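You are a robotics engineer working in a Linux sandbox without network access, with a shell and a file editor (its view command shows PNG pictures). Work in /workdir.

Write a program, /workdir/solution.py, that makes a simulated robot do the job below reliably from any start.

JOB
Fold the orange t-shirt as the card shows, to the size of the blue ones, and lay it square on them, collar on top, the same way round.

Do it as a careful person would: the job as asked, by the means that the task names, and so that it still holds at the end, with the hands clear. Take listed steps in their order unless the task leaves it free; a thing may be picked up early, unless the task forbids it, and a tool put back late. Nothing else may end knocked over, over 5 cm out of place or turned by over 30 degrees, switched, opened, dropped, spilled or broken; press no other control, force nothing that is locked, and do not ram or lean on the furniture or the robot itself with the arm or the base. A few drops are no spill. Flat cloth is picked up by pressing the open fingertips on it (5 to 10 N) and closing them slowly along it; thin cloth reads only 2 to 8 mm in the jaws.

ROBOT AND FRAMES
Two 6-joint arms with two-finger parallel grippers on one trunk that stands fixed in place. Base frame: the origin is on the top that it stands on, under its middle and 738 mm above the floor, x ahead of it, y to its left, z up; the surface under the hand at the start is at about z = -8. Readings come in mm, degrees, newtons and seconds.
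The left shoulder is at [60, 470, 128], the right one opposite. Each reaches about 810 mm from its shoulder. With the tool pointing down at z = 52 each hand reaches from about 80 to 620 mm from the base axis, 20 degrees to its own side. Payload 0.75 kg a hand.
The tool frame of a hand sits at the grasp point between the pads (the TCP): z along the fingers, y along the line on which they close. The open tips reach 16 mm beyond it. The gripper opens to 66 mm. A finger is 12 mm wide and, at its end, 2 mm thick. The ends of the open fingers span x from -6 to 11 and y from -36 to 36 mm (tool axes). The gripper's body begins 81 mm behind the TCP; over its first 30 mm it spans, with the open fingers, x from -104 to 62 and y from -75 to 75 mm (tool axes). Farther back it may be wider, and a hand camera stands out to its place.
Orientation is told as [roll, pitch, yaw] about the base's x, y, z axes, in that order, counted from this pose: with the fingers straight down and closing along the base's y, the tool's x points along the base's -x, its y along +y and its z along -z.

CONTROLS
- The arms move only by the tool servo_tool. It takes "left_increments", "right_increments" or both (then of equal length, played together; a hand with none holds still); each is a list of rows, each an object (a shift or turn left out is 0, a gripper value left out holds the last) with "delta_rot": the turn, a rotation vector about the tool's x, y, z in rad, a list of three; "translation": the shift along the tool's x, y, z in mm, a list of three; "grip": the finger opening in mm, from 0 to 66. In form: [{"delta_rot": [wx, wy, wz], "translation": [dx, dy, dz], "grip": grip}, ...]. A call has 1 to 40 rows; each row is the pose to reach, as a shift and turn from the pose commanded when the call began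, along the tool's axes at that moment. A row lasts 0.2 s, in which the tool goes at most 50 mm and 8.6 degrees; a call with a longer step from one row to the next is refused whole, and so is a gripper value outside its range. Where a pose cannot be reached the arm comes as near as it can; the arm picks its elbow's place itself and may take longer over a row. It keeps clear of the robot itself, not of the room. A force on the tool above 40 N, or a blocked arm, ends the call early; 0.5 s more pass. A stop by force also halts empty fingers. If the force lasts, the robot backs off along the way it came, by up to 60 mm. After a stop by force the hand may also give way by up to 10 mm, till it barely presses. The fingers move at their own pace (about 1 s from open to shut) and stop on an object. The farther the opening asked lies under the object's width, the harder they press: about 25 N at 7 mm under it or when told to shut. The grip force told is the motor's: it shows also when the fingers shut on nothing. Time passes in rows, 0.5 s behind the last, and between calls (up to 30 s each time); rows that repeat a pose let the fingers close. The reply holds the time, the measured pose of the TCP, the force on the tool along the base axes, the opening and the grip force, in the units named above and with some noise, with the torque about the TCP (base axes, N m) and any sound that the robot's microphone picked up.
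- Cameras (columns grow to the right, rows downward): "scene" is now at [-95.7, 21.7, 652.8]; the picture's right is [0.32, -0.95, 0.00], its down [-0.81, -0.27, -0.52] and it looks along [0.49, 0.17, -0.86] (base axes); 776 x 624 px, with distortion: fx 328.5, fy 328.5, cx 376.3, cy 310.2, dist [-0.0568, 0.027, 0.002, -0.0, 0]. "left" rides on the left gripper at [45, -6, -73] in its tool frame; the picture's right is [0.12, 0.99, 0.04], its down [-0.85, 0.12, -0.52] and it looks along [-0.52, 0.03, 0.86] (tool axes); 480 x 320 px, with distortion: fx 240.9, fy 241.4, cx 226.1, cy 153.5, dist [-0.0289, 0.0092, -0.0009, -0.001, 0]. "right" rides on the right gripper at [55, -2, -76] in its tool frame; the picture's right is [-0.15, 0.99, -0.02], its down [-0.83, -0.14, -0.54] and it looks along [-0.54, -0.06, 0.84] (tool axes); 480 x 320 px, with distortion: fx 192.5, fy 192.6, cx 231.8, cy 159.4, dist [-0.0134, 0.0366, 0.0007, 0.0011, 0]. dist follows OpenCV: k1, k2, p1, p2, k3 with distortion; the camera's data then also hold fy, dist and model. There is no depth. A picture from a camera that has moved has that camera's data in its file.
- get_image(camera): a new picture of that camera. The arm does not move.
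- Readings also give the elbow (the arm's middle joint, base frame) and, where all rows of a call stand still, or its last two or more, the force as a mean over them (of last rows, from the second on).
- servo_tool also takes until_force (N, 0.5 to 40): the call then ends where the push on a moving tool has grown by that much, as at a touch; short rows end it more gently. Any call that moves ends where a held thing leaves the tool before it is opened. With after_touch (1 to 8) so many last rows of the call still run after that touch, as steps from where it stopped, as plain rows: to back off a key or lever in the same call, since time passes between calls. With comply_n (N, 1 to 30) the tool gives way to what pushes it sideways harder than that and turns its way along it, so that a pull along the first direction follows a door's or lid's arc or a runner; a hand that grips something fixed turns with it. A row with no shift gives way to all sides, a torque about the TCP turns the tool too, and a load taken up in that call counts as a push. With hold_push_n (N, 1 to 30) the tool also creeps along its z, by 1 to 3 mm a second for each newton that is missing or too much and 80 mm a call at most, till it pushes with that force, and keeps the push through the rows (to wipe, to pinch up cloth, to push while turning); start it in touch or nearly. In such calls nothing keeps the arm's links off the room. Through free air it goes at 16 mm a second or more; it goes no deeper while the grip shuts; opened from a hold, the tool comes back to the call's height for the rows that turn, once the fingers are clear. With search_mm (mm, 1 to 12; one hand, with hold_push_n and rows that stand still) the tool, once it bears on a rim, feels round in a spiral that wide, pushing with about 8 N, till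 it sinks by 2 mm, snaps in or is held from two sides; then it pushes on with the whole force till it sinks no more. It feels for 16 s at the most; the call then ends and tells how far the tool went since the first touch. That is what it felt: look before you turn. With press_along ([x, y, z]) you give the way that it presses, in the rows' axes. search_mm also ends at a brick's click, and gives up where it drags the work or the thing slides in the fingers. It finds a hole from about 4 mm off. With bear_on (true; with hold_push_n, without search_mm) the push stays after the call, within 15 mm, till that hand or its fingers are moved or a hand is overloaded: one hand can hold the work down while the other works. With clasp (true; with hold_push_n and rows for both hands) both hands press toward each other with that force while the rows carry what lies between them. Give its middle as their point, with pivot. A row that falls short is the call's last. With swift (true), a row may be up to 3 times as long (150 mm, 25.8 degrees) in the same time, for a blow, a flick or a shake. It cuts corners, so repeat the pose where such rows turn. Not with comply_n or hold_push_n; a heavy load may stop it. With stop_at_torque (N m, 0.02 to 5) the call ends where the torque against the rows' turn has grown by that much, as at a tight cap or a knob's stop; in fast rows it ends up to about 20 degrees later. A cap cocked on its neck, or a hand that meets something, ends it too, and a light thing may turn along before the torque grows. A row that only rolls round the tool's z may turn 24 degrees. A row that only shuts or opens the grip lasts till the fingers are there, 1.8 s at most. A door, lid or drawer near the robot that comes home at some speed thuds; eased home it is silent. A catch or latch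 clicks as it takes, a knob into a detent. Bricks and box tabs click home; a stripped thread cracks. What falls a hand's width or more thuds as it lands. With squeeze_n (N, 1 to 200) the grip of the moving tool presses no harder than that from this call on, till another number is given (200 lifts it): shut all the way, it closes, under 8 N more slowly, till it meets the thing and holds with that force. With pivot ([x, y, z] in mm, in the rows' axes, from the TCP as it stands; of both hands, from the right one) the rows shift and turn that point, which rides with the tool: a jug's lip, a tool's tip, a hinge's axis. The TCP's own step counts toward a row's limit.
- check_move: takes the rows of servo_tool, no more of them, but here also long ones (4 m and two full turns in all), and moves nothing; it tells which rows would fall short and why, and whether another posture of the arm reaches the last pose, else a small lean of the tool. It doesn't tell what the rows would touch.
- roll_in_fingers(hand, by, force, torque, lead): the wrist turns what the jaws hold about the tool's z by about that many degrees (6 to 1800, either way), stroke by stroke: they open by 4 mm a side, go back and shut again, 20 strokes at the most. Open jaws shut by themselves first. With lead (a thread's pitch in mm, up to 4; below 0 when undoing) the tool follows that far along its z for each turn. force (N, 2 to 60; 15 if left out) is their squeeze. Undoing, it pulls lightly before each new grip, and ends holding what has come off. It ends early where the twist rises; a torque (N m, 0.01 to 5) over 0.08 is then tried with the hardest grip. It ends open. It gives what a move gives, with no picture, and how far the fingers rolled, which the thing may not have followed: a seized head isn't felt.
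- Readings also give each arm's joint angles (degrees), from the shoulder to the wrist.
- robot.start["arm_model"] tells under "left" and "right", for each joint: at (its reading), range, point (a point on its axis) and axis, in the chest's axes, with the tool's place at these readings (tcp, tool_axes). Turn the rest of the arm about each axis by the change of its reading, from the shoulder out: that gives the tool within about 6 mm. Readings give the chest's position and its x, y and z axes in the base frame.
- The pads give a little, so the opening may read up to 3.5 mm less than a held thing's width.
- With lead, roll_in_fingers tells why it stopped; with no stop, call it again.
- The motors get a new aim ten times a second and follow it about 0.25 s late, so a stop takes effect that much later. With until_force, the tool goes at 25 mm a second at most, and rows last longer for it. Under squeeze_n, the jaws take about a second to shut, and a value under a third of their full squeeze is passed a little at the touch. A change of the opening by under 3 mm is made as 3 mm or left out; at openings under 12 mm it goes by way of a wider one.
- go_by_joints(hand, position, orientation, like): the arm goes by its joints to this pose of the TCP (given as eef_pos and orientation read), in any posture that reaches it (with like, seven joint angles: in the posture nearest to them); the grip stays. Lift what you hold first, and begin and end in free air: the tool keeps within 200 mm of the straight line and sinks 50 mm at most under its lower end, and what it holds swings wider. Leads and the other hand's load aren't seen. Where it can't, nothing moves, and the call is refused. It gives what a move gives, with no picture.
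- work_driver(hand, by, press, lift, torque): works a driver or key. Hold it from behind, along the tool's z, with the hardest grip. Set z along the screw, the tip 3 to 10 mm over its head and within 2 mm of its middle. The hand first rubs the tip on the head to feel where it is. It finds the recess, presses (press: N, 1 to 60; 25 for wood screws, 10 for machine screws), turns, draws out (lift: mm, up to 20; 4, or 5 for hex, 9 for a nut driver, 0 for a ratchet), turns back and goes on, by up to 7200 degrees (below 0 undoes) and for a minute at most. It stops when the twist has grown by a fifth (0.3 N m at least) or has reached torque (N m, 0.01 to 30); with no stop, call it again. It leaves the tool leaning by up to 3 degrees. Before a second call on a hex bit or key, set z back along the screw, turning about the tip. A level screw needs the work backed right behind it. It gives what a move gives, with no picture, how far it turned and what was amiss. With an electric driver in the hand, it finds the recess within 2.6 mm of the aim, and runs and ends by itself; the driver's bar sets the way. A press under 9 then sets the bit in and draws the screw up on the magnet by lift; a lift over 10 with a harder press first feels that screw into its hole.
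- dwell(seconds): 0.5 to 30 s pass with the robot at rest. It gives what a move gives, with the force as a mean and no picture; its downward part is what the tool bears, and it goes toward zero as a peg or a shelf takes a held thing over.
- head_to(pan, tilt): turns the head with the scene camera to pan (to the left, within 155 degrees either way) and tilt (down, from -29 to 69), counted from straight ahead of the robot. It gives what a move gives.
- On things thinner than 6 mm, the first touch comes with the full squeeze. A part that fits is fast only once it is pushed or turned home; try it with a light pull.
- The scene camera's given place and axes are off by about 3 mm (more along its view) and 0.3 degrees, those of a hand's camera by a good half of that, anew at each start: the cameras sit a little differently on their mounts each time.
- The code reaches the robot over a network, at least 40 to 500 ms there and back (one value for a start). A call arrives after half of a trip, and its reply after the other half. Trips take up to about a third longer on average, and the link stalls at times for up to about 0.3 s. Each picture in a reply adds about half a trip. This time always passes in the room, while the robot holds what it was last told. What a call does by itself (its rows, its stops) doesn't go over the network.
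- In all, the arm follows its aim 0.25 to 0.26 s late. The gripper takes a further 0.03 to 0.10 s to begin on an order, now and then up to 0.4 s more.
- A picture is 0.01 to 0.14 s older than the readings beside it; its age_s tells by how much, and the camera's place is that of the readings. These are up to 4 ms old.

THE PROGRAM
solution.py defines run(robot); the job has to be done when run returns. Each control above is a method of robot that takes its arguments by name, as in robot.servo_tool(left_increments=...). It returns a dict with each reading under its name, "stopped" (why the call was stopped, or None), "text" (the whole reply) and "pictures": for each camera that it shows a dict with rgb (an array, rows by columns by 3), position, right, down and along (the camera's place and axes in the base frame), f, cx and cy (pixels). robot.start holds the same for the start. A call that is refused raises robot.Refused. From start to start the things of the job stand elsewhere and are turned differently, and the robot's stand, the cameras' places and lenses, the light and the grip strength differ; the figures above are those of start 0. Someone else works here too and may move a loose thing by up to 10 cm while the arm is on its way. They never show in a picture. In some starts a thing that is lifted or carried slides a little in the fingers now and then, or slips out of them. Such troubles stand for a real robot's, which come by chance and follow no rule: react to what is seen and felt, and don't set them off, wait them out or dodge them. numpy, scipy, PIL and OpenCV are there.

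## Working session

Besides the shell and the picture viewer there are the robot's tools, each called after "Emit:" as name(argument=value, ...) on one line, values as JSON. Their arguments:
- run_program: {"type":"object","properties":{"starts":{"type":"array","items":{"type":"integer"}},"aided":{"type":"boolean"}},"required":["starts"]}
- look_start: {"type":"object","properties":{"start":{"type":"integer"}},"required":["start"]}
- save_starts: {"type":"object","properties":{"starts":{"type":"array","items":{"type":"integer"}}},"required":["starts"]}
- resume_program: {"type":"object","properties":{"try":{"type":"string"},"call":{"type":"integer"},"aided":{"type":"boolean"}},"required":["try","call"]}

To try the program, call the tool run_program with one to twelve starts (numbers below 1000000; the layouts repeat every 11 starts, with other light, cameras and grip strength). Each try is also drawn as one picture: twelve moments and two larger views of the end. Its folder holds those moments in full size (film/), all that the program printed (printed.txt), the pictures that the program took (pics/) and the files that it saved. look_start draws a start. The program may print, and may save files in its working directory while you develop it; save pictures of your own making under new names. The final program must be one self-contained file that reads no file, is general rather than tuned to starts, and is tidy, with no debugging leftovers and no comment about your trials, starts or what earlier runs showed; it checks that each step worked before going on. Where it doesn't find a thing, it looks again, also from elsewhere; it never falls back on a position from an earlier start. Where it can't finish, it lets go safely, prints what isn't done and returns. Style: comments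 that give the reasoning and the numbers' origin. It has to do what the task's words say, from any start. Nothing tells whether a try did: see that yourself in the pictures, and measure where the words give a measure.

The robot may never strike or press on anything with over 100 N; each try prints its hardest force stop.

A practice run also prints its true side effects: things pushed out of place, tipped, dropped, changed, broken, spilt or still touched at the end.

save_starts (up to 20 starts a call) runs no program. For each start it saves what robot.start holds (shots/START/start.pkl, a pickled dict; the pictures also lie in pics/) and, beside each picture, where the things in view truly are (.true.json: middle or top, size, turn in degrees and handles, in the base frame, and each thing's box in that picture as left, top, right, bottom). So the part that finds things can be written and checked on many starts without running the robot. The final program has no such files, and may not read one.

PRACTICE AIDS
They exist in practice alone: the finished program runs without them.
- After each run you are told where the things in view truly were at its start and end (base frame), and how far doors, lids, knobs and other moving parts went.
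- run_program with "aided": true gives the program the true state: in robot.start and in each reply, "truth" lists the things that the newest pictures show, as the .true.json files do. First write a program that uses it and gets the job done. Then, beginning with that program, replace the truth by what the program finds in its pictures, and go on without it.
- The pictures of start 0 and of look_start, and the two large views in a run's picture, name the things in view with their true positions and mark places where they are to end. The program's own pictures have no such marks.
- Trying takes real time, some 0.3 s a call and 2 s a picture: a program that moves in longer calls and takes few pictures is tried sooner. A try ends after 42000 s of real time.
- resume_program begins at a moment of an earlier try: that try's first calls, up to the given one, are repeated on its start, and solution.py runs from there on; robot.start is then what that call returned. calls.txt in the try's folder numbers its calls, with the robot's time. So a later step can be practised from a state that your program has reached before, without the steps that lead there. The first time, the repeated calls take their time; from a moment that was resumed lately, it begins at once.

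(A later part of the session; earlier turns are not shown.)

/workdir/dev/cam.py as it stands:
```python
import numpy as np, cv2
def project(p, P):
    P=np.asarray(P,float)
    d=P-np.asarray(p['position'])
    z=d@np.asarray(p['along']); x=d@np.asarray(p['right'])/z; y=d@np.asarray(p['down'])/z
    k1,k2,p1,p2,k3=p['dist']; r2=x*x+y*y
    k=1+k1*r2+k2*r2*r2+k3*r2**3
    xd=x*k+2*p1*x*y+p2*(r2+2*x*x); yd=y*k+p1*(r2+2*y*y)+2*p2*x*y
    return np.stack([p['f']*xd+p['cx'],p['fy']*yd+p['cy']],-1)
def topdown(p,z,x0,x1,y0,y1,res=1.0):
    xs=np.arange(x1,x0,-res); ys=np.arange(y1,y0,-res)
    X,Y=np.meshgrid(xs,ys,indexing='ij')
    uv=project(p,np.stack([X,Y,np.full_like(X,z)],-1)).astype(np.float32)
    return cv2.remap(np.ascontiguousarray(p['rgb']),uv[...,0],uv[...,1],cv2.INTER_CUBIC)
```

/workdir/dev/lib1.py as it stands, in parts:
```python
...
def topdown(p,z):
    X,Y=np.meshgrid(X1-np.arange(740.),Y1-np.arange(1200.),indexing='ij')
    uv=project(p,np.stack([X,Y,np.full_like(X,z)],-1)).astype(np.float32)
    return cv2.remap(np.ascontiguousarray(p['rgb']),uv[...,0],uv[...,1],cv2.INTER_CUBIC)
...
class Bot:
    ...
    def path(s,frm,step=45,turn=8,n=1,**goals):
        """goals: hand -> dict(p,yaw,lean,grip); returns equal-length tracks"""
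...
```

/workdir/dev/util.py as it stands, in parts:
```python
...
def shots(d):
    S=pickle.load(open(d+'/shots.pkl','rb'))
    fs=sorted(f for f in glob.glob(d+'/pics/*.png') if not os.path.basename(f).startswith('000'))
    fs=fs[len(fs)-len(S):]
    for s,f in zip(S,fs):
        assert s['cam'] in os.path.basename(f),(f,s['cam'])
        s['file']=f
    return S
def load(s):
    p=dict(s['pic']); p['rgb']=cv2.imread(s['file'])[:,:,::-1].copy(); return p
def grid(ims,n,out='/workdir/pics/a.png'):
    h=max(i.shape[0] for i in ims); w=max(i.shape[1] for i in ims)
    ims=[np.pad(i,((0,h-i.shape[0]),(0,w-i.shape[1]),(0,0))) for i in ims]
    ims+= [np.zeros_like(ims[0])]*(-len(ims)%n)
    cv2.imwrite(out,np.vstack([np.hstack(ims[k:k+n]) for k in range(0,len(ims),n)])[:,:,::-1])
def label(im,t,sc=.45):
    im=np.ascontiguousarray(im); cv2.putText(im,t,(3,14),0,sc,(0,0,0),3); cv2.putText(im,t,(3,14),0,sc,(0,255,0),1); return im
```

```bash
cd /workdir; cat runs/006_start6/log.txt | cut -c1-190; cat > dev/sheet.py <<'E'
import sys; sys.path.insert(0,'/workdir/dev')
from util import *
run=sys.argv[1]; tags=sys.argv[2].split(','); res=float(sys.argv[3]); ncol=int(sys.argv[4])
ds=sorted(glob.glob(f'/workdir/runs/{run}_*'),key=lambda d:int(d.split('start')[1].split('_')[0]))
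if len(sys.argv)>5: ds=[d for d in ds if d.split('start')[1].split('_')[0] in sys.argv[5].split(',')]
ims=[]
for d in ds:
    S=shots(d)
    sel=[s for s in S if tags==['*'] or any(s['tag'].startswith(t) for t in tags)]
    for s in sel:
        p=load(s)
        if s['cam']!='scene': im=cv2.resize(p['rgb'],None,fx=1.4/res,fy=1.4/res,interpolation=cv2.INTER_AREA)
        elif max(v[2] for v in s['st'].values())>300:
            im=cv2.resize(p['rgb'][0:500,80:700],None,fx=1.1/res,fy=1.1/res,interpolation=cv2.INTER_AREA)
        else:
            yc=np.clip(s['T']['centre'][1],-150,150) if s.get('T') else s.get('yc',0)
            im=topdown(p,0,30,590,yc-340,yc+340,res)
            if s.get('T'):
                for q,c in zip(s['T']['own_corners']+[s['T']['neck']],[(255,0,0)]*2+[(0,200,0)]*2+[(0,0,255)]):
                    cv2.circle(im,(int((yc+340-q[1])/res),int((590-q[0])/res)),3,c,-1)
        ims.append(label(im,d.split('start')[1]+' '+s['tag']))
grid(ims,ncol)
E
python3 dev/sheet.py 006 "diag laid,edge laid" 2.2 6
```

```text
    pic empty [[277.0, 54.0, -3.0], [289.0, -11.0, -4.0], [312.0, -75.0, -3.0], [217.0, 57.0, -3.0]] [270.0, -54.0, 17.0] 0.2 87.0
[touch] t=9.0 real=9 stop=None
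    left cmd [440.  170.  -12.  -38.3   0.   40. ] tip [440.6 172.6  -4.9] F [-1.7, 2.2, 22.1] open 40.0 0.2
    right cmd [ 440.  -170.   -12.    38.3    0.    40. ] tip [ 439.7 -169.7   -4.4] F [-2.2, -0.6, 20.9] open 40.0 0.0
edge -293.0 y0 0
[up] t=20.4 real=128 stop=None
    left cmd [300. 440. 230.   0.   0.  40.] tip [301.1 440.1 226.7] F [8.1, -1.0, 3.6] open 40.0 0.0
    right cmd [330.  -10.  440.   60.1  47.    0. ] tip [334.   -2.9 417.7] F [4.1, 8.8, 5.1] open 7.7 19.6
    pic hang1 [[387.0, 71.0, 183.0], [356.0, 51.0, 240.0], [370.0, -22.0, 296.0], [327.0, 58.0, 205.0]] [382.0, -32.0, 325.0] 0.13 434.0
hang 251.69084367143785
    pic trail1 [[351.0, 61.0, 7.0], [341.0, -17.0, -3.0], [334.0, -142.0, 6.0], [265.0, -5.0, 2.0]] [355.0, -186.0, -3.0] 0.26 77.0
[hover] t=28.1 real=295 stop=None
    left cmd [357.   37.2  35.1 -97.7   0.   60. ] tip [355.2  39.1  33.3] F [0.3, -2.0, 4.9] open 60.0 0.1
[pinched] t=37.4 real=539 stop=None
    left cmd [358.3  35.9  17.7 -97.7   0.    0. ] tip [352.9  40.6  -2.2] F [-0.6, 0.3, -5.3] open 3.8 12.0
[up2] t=44.1 real=663 stop=None
    left cmd [300.  -60.  590.  -65.6  89.    0. ] tip [303.9 -65.  578.2] F [-5.8, 12.6, -12.2] open 3.7 11.6
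    right cmd [ 300. -440.  230.    0.    0.   45.] tip [ 297.  -439.   220.5] F [-0.6, 0.5, -6.9] open 44.5 0.1
    pic hang2 [[290.0, -42.0, 557.0], [338.0, -8.0, 360.0], [349.0, -97.0, 143.0], [339.0, -71.0, 283.0]] [272.0, -79.0, 202.0] 0.11 608.0
hang 473.19091239176214
    pic trail2 [[280.0, 114.0, 272.0], [301.0, 145.0, 24.0], [359.0, -180.0, 5.0], [324.0, 25.0, 8.0]] [240.0, -108.0, -3.0] 0.27 290.0
[hover] t=51.6 real=781 stop=None
    right cmd [ 251.5 -186.    35.6   72.9    0.    60. ] tip [ 250.7 -187.6   35.7] F [1.2, 1.9, 4.0] open 59.5 0.0
[pinched] t=60.5 real=920 stop=None
    right cmd [ 252.  -184.9   19.6   72.9    0.     0. ] tip [ 245.7 -190.3    8.2] F [-0.4, -0.3, -6.9] open 4.2 10.7
[diag] t=63.6 real=979 stop=None
    left cmd [400.  206.6 380.  -80.   15.    0. ] tip [399.8 203.2 372.4] F [-7.2, 4.4, -7.7] open 3.6 11.8
    right cmd [ 400.  -206.6  380.    80.    15.     0. ] tip [ 401.2 -204.   373.2] F [-12.9, -9.3, -16.6] open 4.1 10.4
    pic diag [[386.0, 233.0, 386.0], [413.0, 70.0, 147.0], [416.0, -245.0, 298.0], [394.0, 14.0, 115.0]] [414.0, -176.0, 284.0] 0.2 401.0
    pic diag shaken [[387.0, 236.0, 389.0], [410.0, 75.0, 148.0], [410.0, -245.0, 296.0], [387.0, 19.0, 116.0]] [409.0, -176.0, 280.0] 0.19 404.0
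[laid] t=69.2 real=1086 stop=None
    left cmd [230.  206.6  50.  -80.    0.    0. ] tip [230.6 209.5  49.1] F [1.2, -0.5, 4.3] open 3.6 11.3
    right cmd [ 230.  -206.6   50.    80.     0.     0. ] tip [ 229.6 -209.    49.8] F [1.4, 1.2, 4.0] open 4.1 10.1
    pic diag laid [[218.0, 247.0, -2.0], [395.0, 74.0, -3.0], [289.0, -252.0, 2.0], [425.0, 14.0, -3.0]] [303.0, -191.0, -3.0] 0.5 33.0
w 155.34022613212787
[hover] t=77.0 real=1107 stop=None
    right cmd [ 228.5 -226.7   35.6   61.5    0.    60. ] tip [ 228.8 -227.1   35.4] F [0.8, 1.4, 3.9] open 59.8 0.1
    left cmd [411.   24.8  35.1   0.6   0.   60. ] tip [408.6  29.2  31. ] F [0.3, -1.5, 3.7] open 60.3 0.0
[pinched] t=82.2 real=1217 stop=None
    right cmd [ 228.3 -226.4   19.8   61.5    0.     0. ] tip [ 224.3 -230.6   10.8] F [0.0, 0.1, -7.7] open 4.0 33.6
    left cmd [412.7  21.7  17.3   0.6   0.    0. ] tip [410.6  24.4   4.2] F [-5.4, 6.7, -1.4] open 5.0 32.4
[edge] t=86.2 real=1310 stop=None
    left cmd [380.  155.3 470.  -80.   41.    0. ] tip [380.6 144.6 455.6] F [-1.6, -1.7, -7.5] open 4.6 32.8
    right cmd [ 380.  -155.3  470.    80.    41.     0. ] tip [ 378.  -148.4  461.1] F [-9.6, -6.8, -18.0] open 3.8 33.1
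    pic edge [[443.0, 200.0, 182.0], [394.0, 143.0, 433.0], [423.0, -111.0, 417.0], [370.0, 134.0, 460.0]] [397.0, -80.0, 432.0] 0.15 489.0
[wider] t=87.3 real=1330 stop=None
    left cmd [380.  170.3 470.  -80.   39.    0. ] tip [376.9 153.  455. ] F [-2.6, -4.0, -10.6] open 4.7 32.7
    right cmd [ 380.  -170.3  470.    80.    39.     0. ] tip [ 372.  -156.3  462.4] F [-10.2, -3.3, -19.6] open 3.8 33.1
    pic wider [[420.0, 200.0, 177.0], [391.0, 151.0, 433.0], [412.0, -103.0, 411.0], [366.0, 142.0, 459.0]] [392.0, -81.0, 438.0] 0.14 482.0
    pic edge shaken [[423.0, 213.0, 189.0], [390.0, 153.0, 442.0], [415.0, -100.0, 412.0], [365.0, 144.0, 468.0]] [393.0, -79.0, 439.0] 0.14 485.0
[laid] t=93.7 real=1461 stop=None
    left cmd [200.  165.3  40.  -80.    0.    0. ] tip [198.7 159.4  41.4] F [1.3, -8.2, 4.4] open 4.6 32.9
    right cmd [ 200.  -165.3   40.    80.     0.     0. ] tip [ 195.  -161.    43.2] F [0.7, 7.8, 4.6] open 3.8 32.6
    pic edge laid [[434.0, 229.0, -3.0], [217.0, 188.0, 14.0], [241.0, -42.0, -1.0], [179.0, 160.0, 28.0]] [195.0, -18.0, 8.0] 0.38 51.0
[end] t=98.7 real=1506 stop=None
    left cmd [300. 440. 230.   0.   0.  45.] tip [297.4 438.6 225.8] F [-5.0, -0.2, -4.9] open 44.6 0.1
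    right cmd [ 300. -440.  230.    0.    0.   45.] tip [ 296.7 -439.7  223.7] F [-7.2, -0.6, -6.4] open 44.9 0.1
```

View /workdir/pics/a.png

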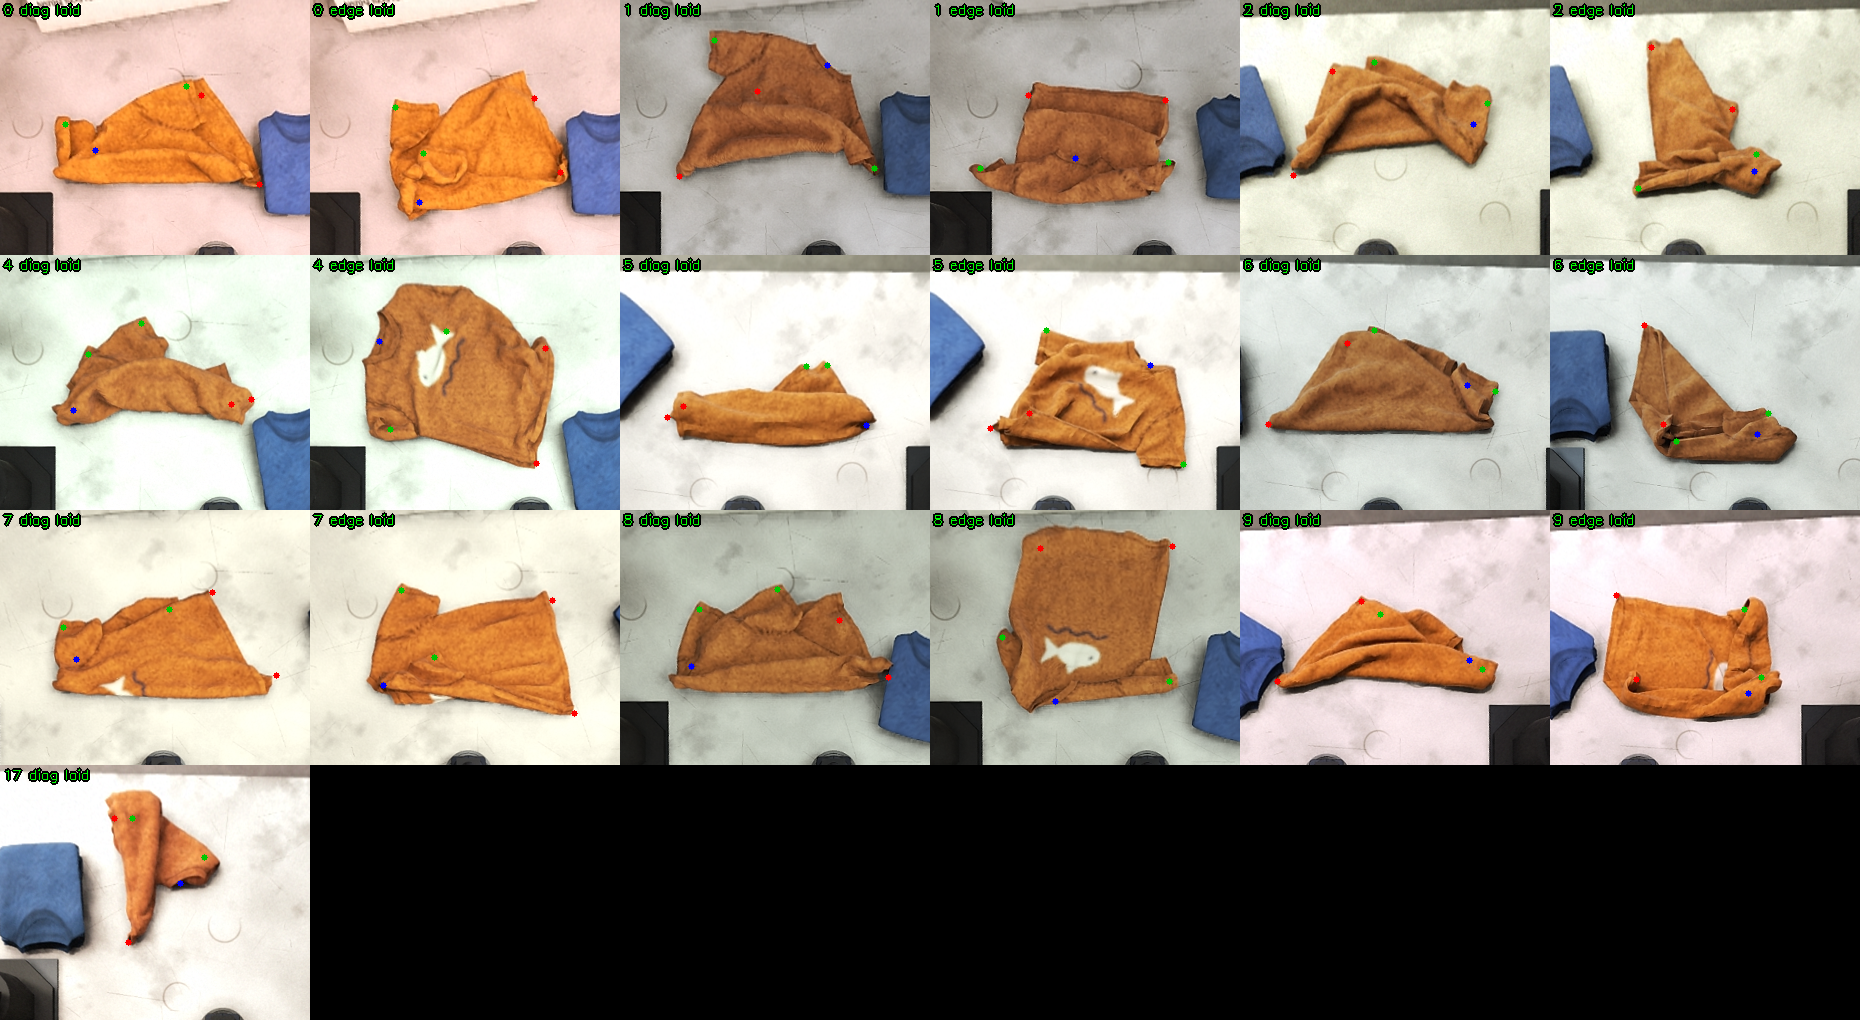

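```bash
cd /workdir; python3 dev/sheet.py 006 "*" 2.6 7 1,8 
```

```text
(no output)
```

View /workdir/pics/a.png

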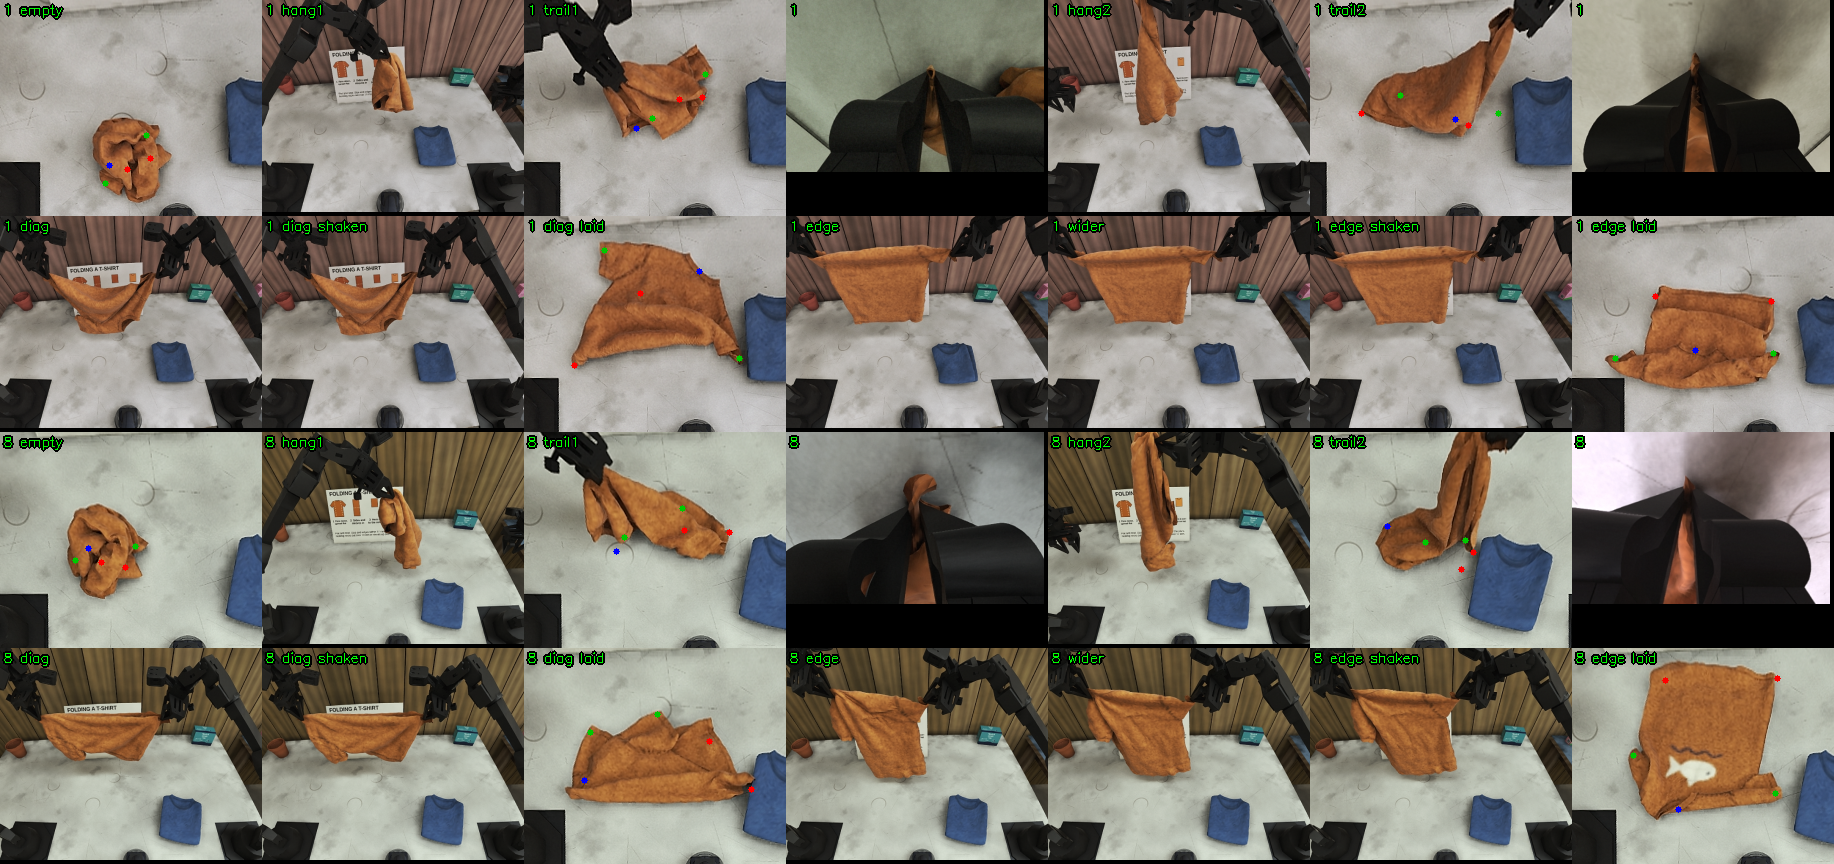

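```bash
cd /workdir; python3 - <<'E'
import sys; sys.path.insert(0,'dev')
from util import *
ims=[]
for st,tag in[(1,'diag laid'),(4,'edge laid'),(7,'edge laid'),(8,'edge laid'),(6,'diag laid'),(0,'edge laid')]:
    s=[s for s in shots(f'runs/006_start{st}') if s['tag']==tag][0]; c=s['T']['centre']
    ims.append(topdown(load(s),0,c[0]-220,c[0]+230,c[1]-260,c[1]+260,.85))
grid(ims,3)
E
```

```text
(no output)
```

View /workdir/pics/a.png

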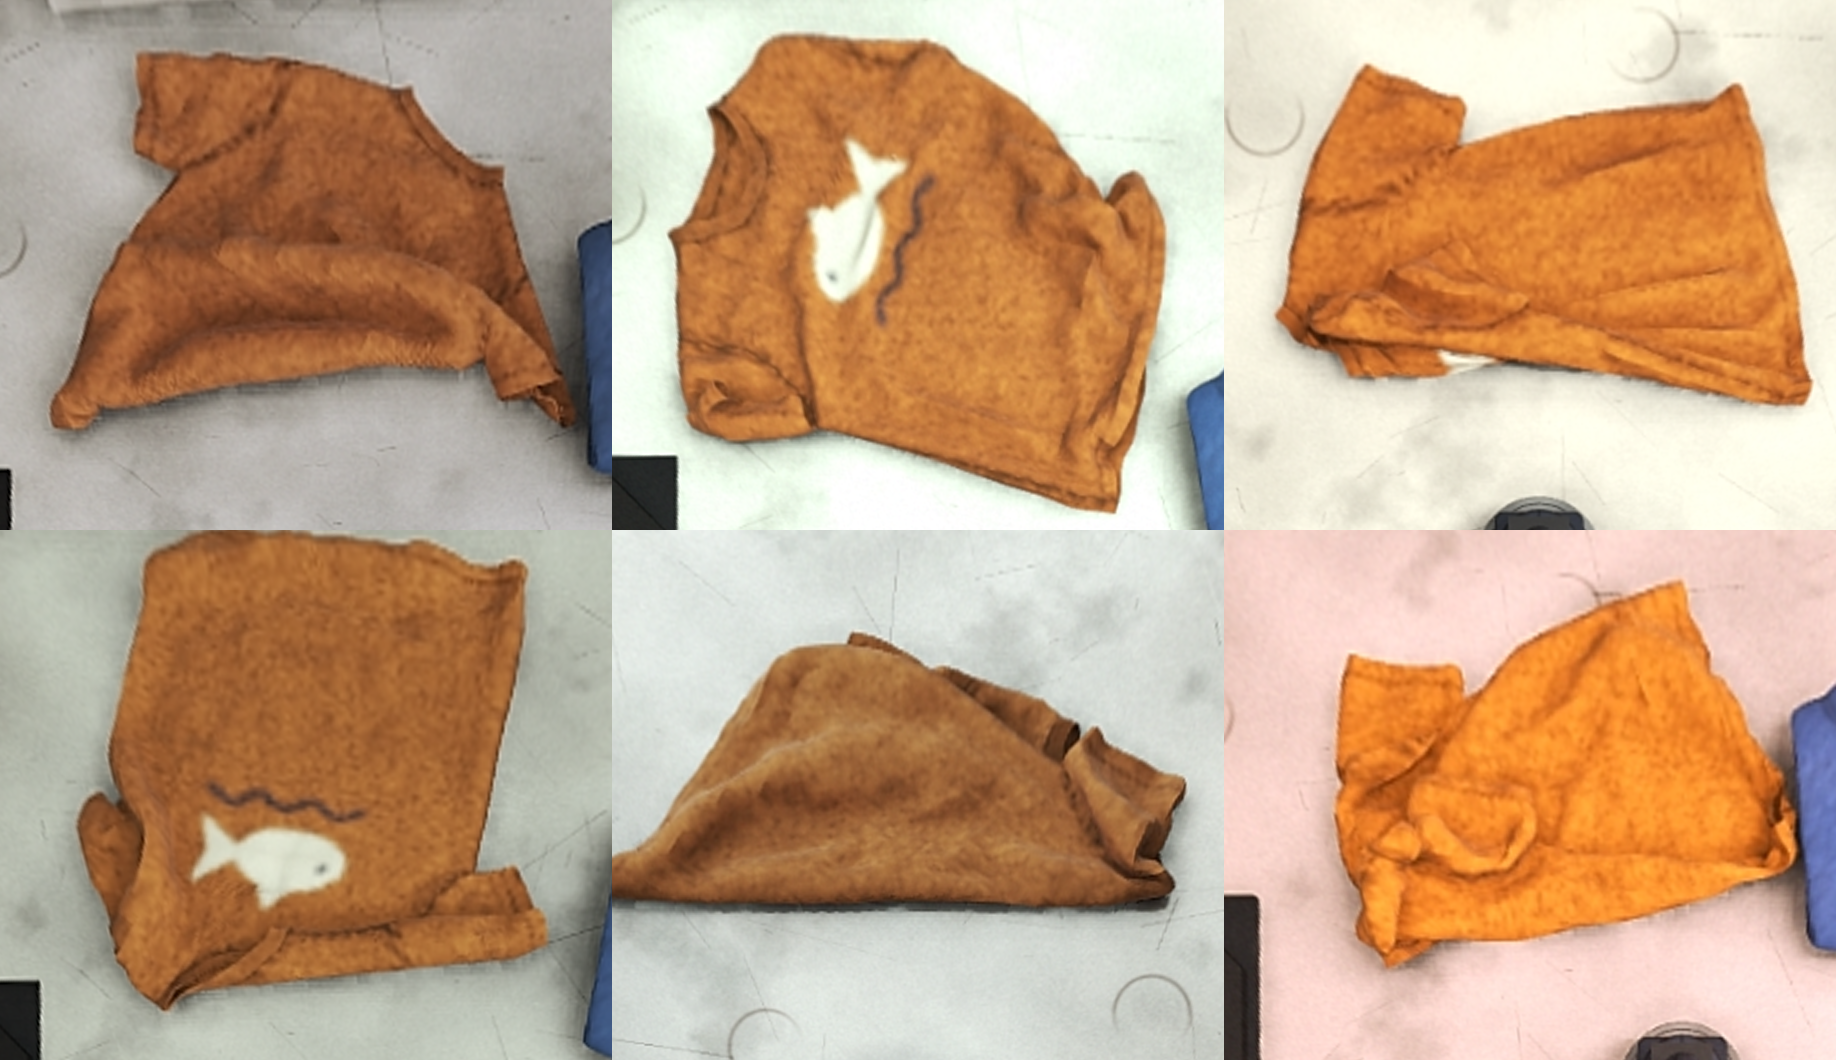

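```bash
cd /workdir; cp solution.py dev/exp2.py; cat runs/004_start2/calls.txt; cat > solution.py <<'E'
import time
def run(robot):
    print('wall',time.strftime('%X'),robot.start['time_s'],list(robot.start['pictures']),'arm_model' in robot.start)
    robot.dwell(seconds=1)
    print('wall',time.strftime('%X'))
E
```

```text
1 1.6 s go_by_joints
2 2.7 s go_by_joints
3 3.9 s head_to
4 4.0 s get_image
5 5.5 s head_to
6 5.5 s get_image
7 7.2 s go_by_joints
8 8.8 s servo_tool
9 11.0 s servo_tool
10 13.6 s servo_tool
11 13.7 s get_image
```

Emit:
resume_program(try="004_start2", call=9)

```text
start 2: the program ran to its end; ended at 13 s after 1 calls; force stops 0; side effects: cp tee is still touched; picture: runs/007_start2/film.png
truly, at the start (base frame, mm): orange t-shirt middle [322.0, -84.0, 22.0], its own corners (two of the hem, then the upper outer ends) [[342.0, -37.0, -5.0], [336.0, -102.0, -6.0], [341.0, -170.0, -6.0], [286.0, -18.0, -6.0]], the middle of its top edge [306.0, -139.0, 15.0], 20% lying open; folded blue t-shirt middle [297.0, 303.0, 23.0]; folded blue t-shirt middle [289.0, 306.0, 3.0]
truly, at the end (base frame, mm): orange t-shirt middle [321.0, -82.0, 21.0], its own corners (two of the hem, then the upper outer ends) [[342.0, -37.0, -5.0], [336.0, -102.0, -6.0], [339.0, -169.0, -6.0], [286.0, -18.0, -6.0]], the middle of its top edge [309.0, -133.0, 20.0], 20% lying open; folded blue t-shirt middle [297.0, 303.0, 23.0]; folded blue t-shirt middle [289.0, 306.0, 3.0]
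wall 11:44:44 11.0 [] True
wall 11:44:59
```

Emit:
resume_program(try="004_start2", call=9)

```text
start 2: the program ran to its end; ended at 13 s after 1 calls; force stops 0; side effects: cp tee is still touched; picture: runs/008_start2/film.png
truly, at the start (base frame, mm): orange t-shirt middle [322.0, -84.0, 22.0], its own corners (two of the hem, then the upper outer ends) [[342.0, -37.0, -5.0], [336.0, -102.0, -6.0], [341.0, -170.0, -6.0], [286.0, -18.0, -6.0]], the middle of its top edge [306.0, -139.0, 15.0], 20% lying open; folded blue t-shirt middle [297.0, 303.0, 23.0]; folded blue t-shirt middle [289.0, 306.0, 3.0]
truly, at the end (base frame, mm): orange t-shirt middle [321.0, -82.0, 21.0], its own corners (two of the hem, then the upper outer ends) [[342.0, -37.0, -5.0], [336.0, -102.0, -6.0], [339.0, -169.0, -6.0], [286.0, -18.0, -6.0]], the middle of its top edge [309.0, -133.0, 20.0], 20% lying open; folded blue t-shirt middle [297.0, 303.0, 23.0]; folded blue t-shirt middle [289.0, 306.0, 3.0]
wall 11:45:53 11.0 [] True
wall 11:46:07
```

```bash
cd /workdir; ls runs | tail -3; cat runs/008*/calls.txt
```

```text
006_start9
007_start2
008_start2
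1 1.6 s go_by_joints
2 2.7 s go_by_joints
3 3.9 s head_to
4 4.0 s get_image
5 5.5 s head_to
6 5.5 s get_image
7 7.2 s go_by_joints
8 8.8 s servo_tool
9 11.0 s servo_tool
10 12.6 s dwell
```

```bash
cd /workdir; grep -h -E "TEXT|STOP" runs/006*/log.txt | cut -c1-300; for s in 0 1 2 3 4 5 7 8 9 10 17; do echo -n "$s: "; grep -A2 "pinched" runs/006_start$s/log.txt | grep -o "open .*" | tr '\n' ';'; grep "^hang" runs/006_start$s/log.txt | cut -c1-9| tr '\n' ' '; echo; done; grep -A2 -E "^\[(edge|wider)" runs/006_start[018]/log.txt | grep cmd | cut -c15-170; python3 dev/sheet.py 006 "trail1" 2.2 6
```

```text
   TEXT ['stopped in row 6 (right hand): the held thing left the tool; the commanded pose is now the measured one']
STOP stopped in row 6 (right hand): the held thing left the tool; the commanded pose is now the measured one
   TEXT ['stopped in row 11 (right hand): the force on the tool passed its limit at 41 N (the readings are from after the stop); the commanded pose is now the measured one']
STOP stopped in row 11 (right hand): the force on the tool passed its limit at 41 N (the readings are from after the stop); the commanded pose is now the measured one
0: open 3.8 25.1;open 4.1 7.2;open 5.1 24.6;open 4.3 8.2;hang 237. hang 459. 
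1: open 3.8 7.3;open 4.2 8.7;open 4.5 10.7;open 4.5 33.5;hang 253. hang 451. 
2: open 4.5 20.7;open 3.9 3.8;open 7.2 8.9;open 3.0 4.9;hang 260. hang 425. 
3: open 2.8 29.0;hang 263. hang 574. 
4: open 3.3 4.6;open 4.1 6.8;open 3.3 8.0;open 3.7 6.7;hang 320. hang 401. 
5: open 8.8 28.1;open 3.4 3.1;open 7.5 15.0;open 3.9 29.0;hang 276. hang 455. 
7: open 4.3 6.9;open 4.6 22.0;open 2.9 22.4;open 3.2 4.9;hang 379. hang 504. 
8: open 4.8 25.9;open 3.3 25.8;open 4.5 6.8;open 3.9 4.2;hang 355. hang 486. 
9: open 4.8 26.9;open 5.4 26.7;open 12.2 4.0;open 3.2 26.9;hang 265. hang 474. 
10: open 3.6 32.6;hang 281. hang 553. 
17: open 3.6 11.9;open 34.2 0.1;hang 276. hang 452. 
0/log.txt-    left cmd [380.  305.1 470.  -80.   28.    0. ] tip [381.8 302.  464.1] F [-8.8, 2.9, -14.7] open 5.1 25.0
0/log.txt-    right cmd [380.  -45.1 470.   80.   53.    0. ] tip [383.4 -35.6 447.4] F [0.9, 3.2, -5.2] open 3.8 7.3
0/log.txt-    left cmd [380.  320.1 470.  -80.   27.    0. ] tip [384.1 313.4 463.5] F [3.1, -4.6, 3.1] open 5.1 24.8
0/log.txt-    right cmd [380.  -60.1 470.   80.   51.    0. ] tip [381.  -48.6 452.4] F [9.8, 16.4, 13.4] open 3.8 7.3
1/log.txt-    left cmd [380.  308.7 470.  -80.   28.    0. ] tip [381.5 301.  462.4] F [-7.3, 1.0, -13.1] open 4.5 33.2
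1/log.txt-    right cmd [ 380.  -114.7  470.    80.    45.     0. ] tip [ 376.5 -108.5  462.4] F [-9.0, -6.6, -15.5] open 4.2 10.3
1/log.txt-    left cmd [380.  323.7 470.  -80.   27.    0. ] tip [382.4 311.1 463. ] F [6.4, -8.6, 8.4] open 4.5 32.9
1/log.txt-    right cmd [ 380.  -129.7  470.    80.    43.     0. ] tip [ 372.4 -117.5  463. ] F [-9.4, -5.0, -17.2] open 4.2 9.7
8/log.txt-    left cmd [380.  267.3 470.  -80.   31.    0. ] tip [380.4 265.6 464.6] F [-7.7, 3.9, -14.3] open 4.5 6.8
8/log.txt-    right cmd [380.  -13.3 470.   80.   58.    0. ] tip [383.7  -3.2 444.2] F [0.7, 1.0, -6.8] open 3.7 3.7
8/log.txt-    left cmd [380.  282.3 470.  -80.   29.    0. ] tip [381.  279.4 464.7] F [-8.7, 4.4, -15.8] open 4.4 6.7
8/log.txt-    right cmd [380.  -28.3 470.   80.   56.    0. ] tip [384.3 -18.4 448.5] F [6.0, 10.5, 4.4] open 3.7 3.8
```

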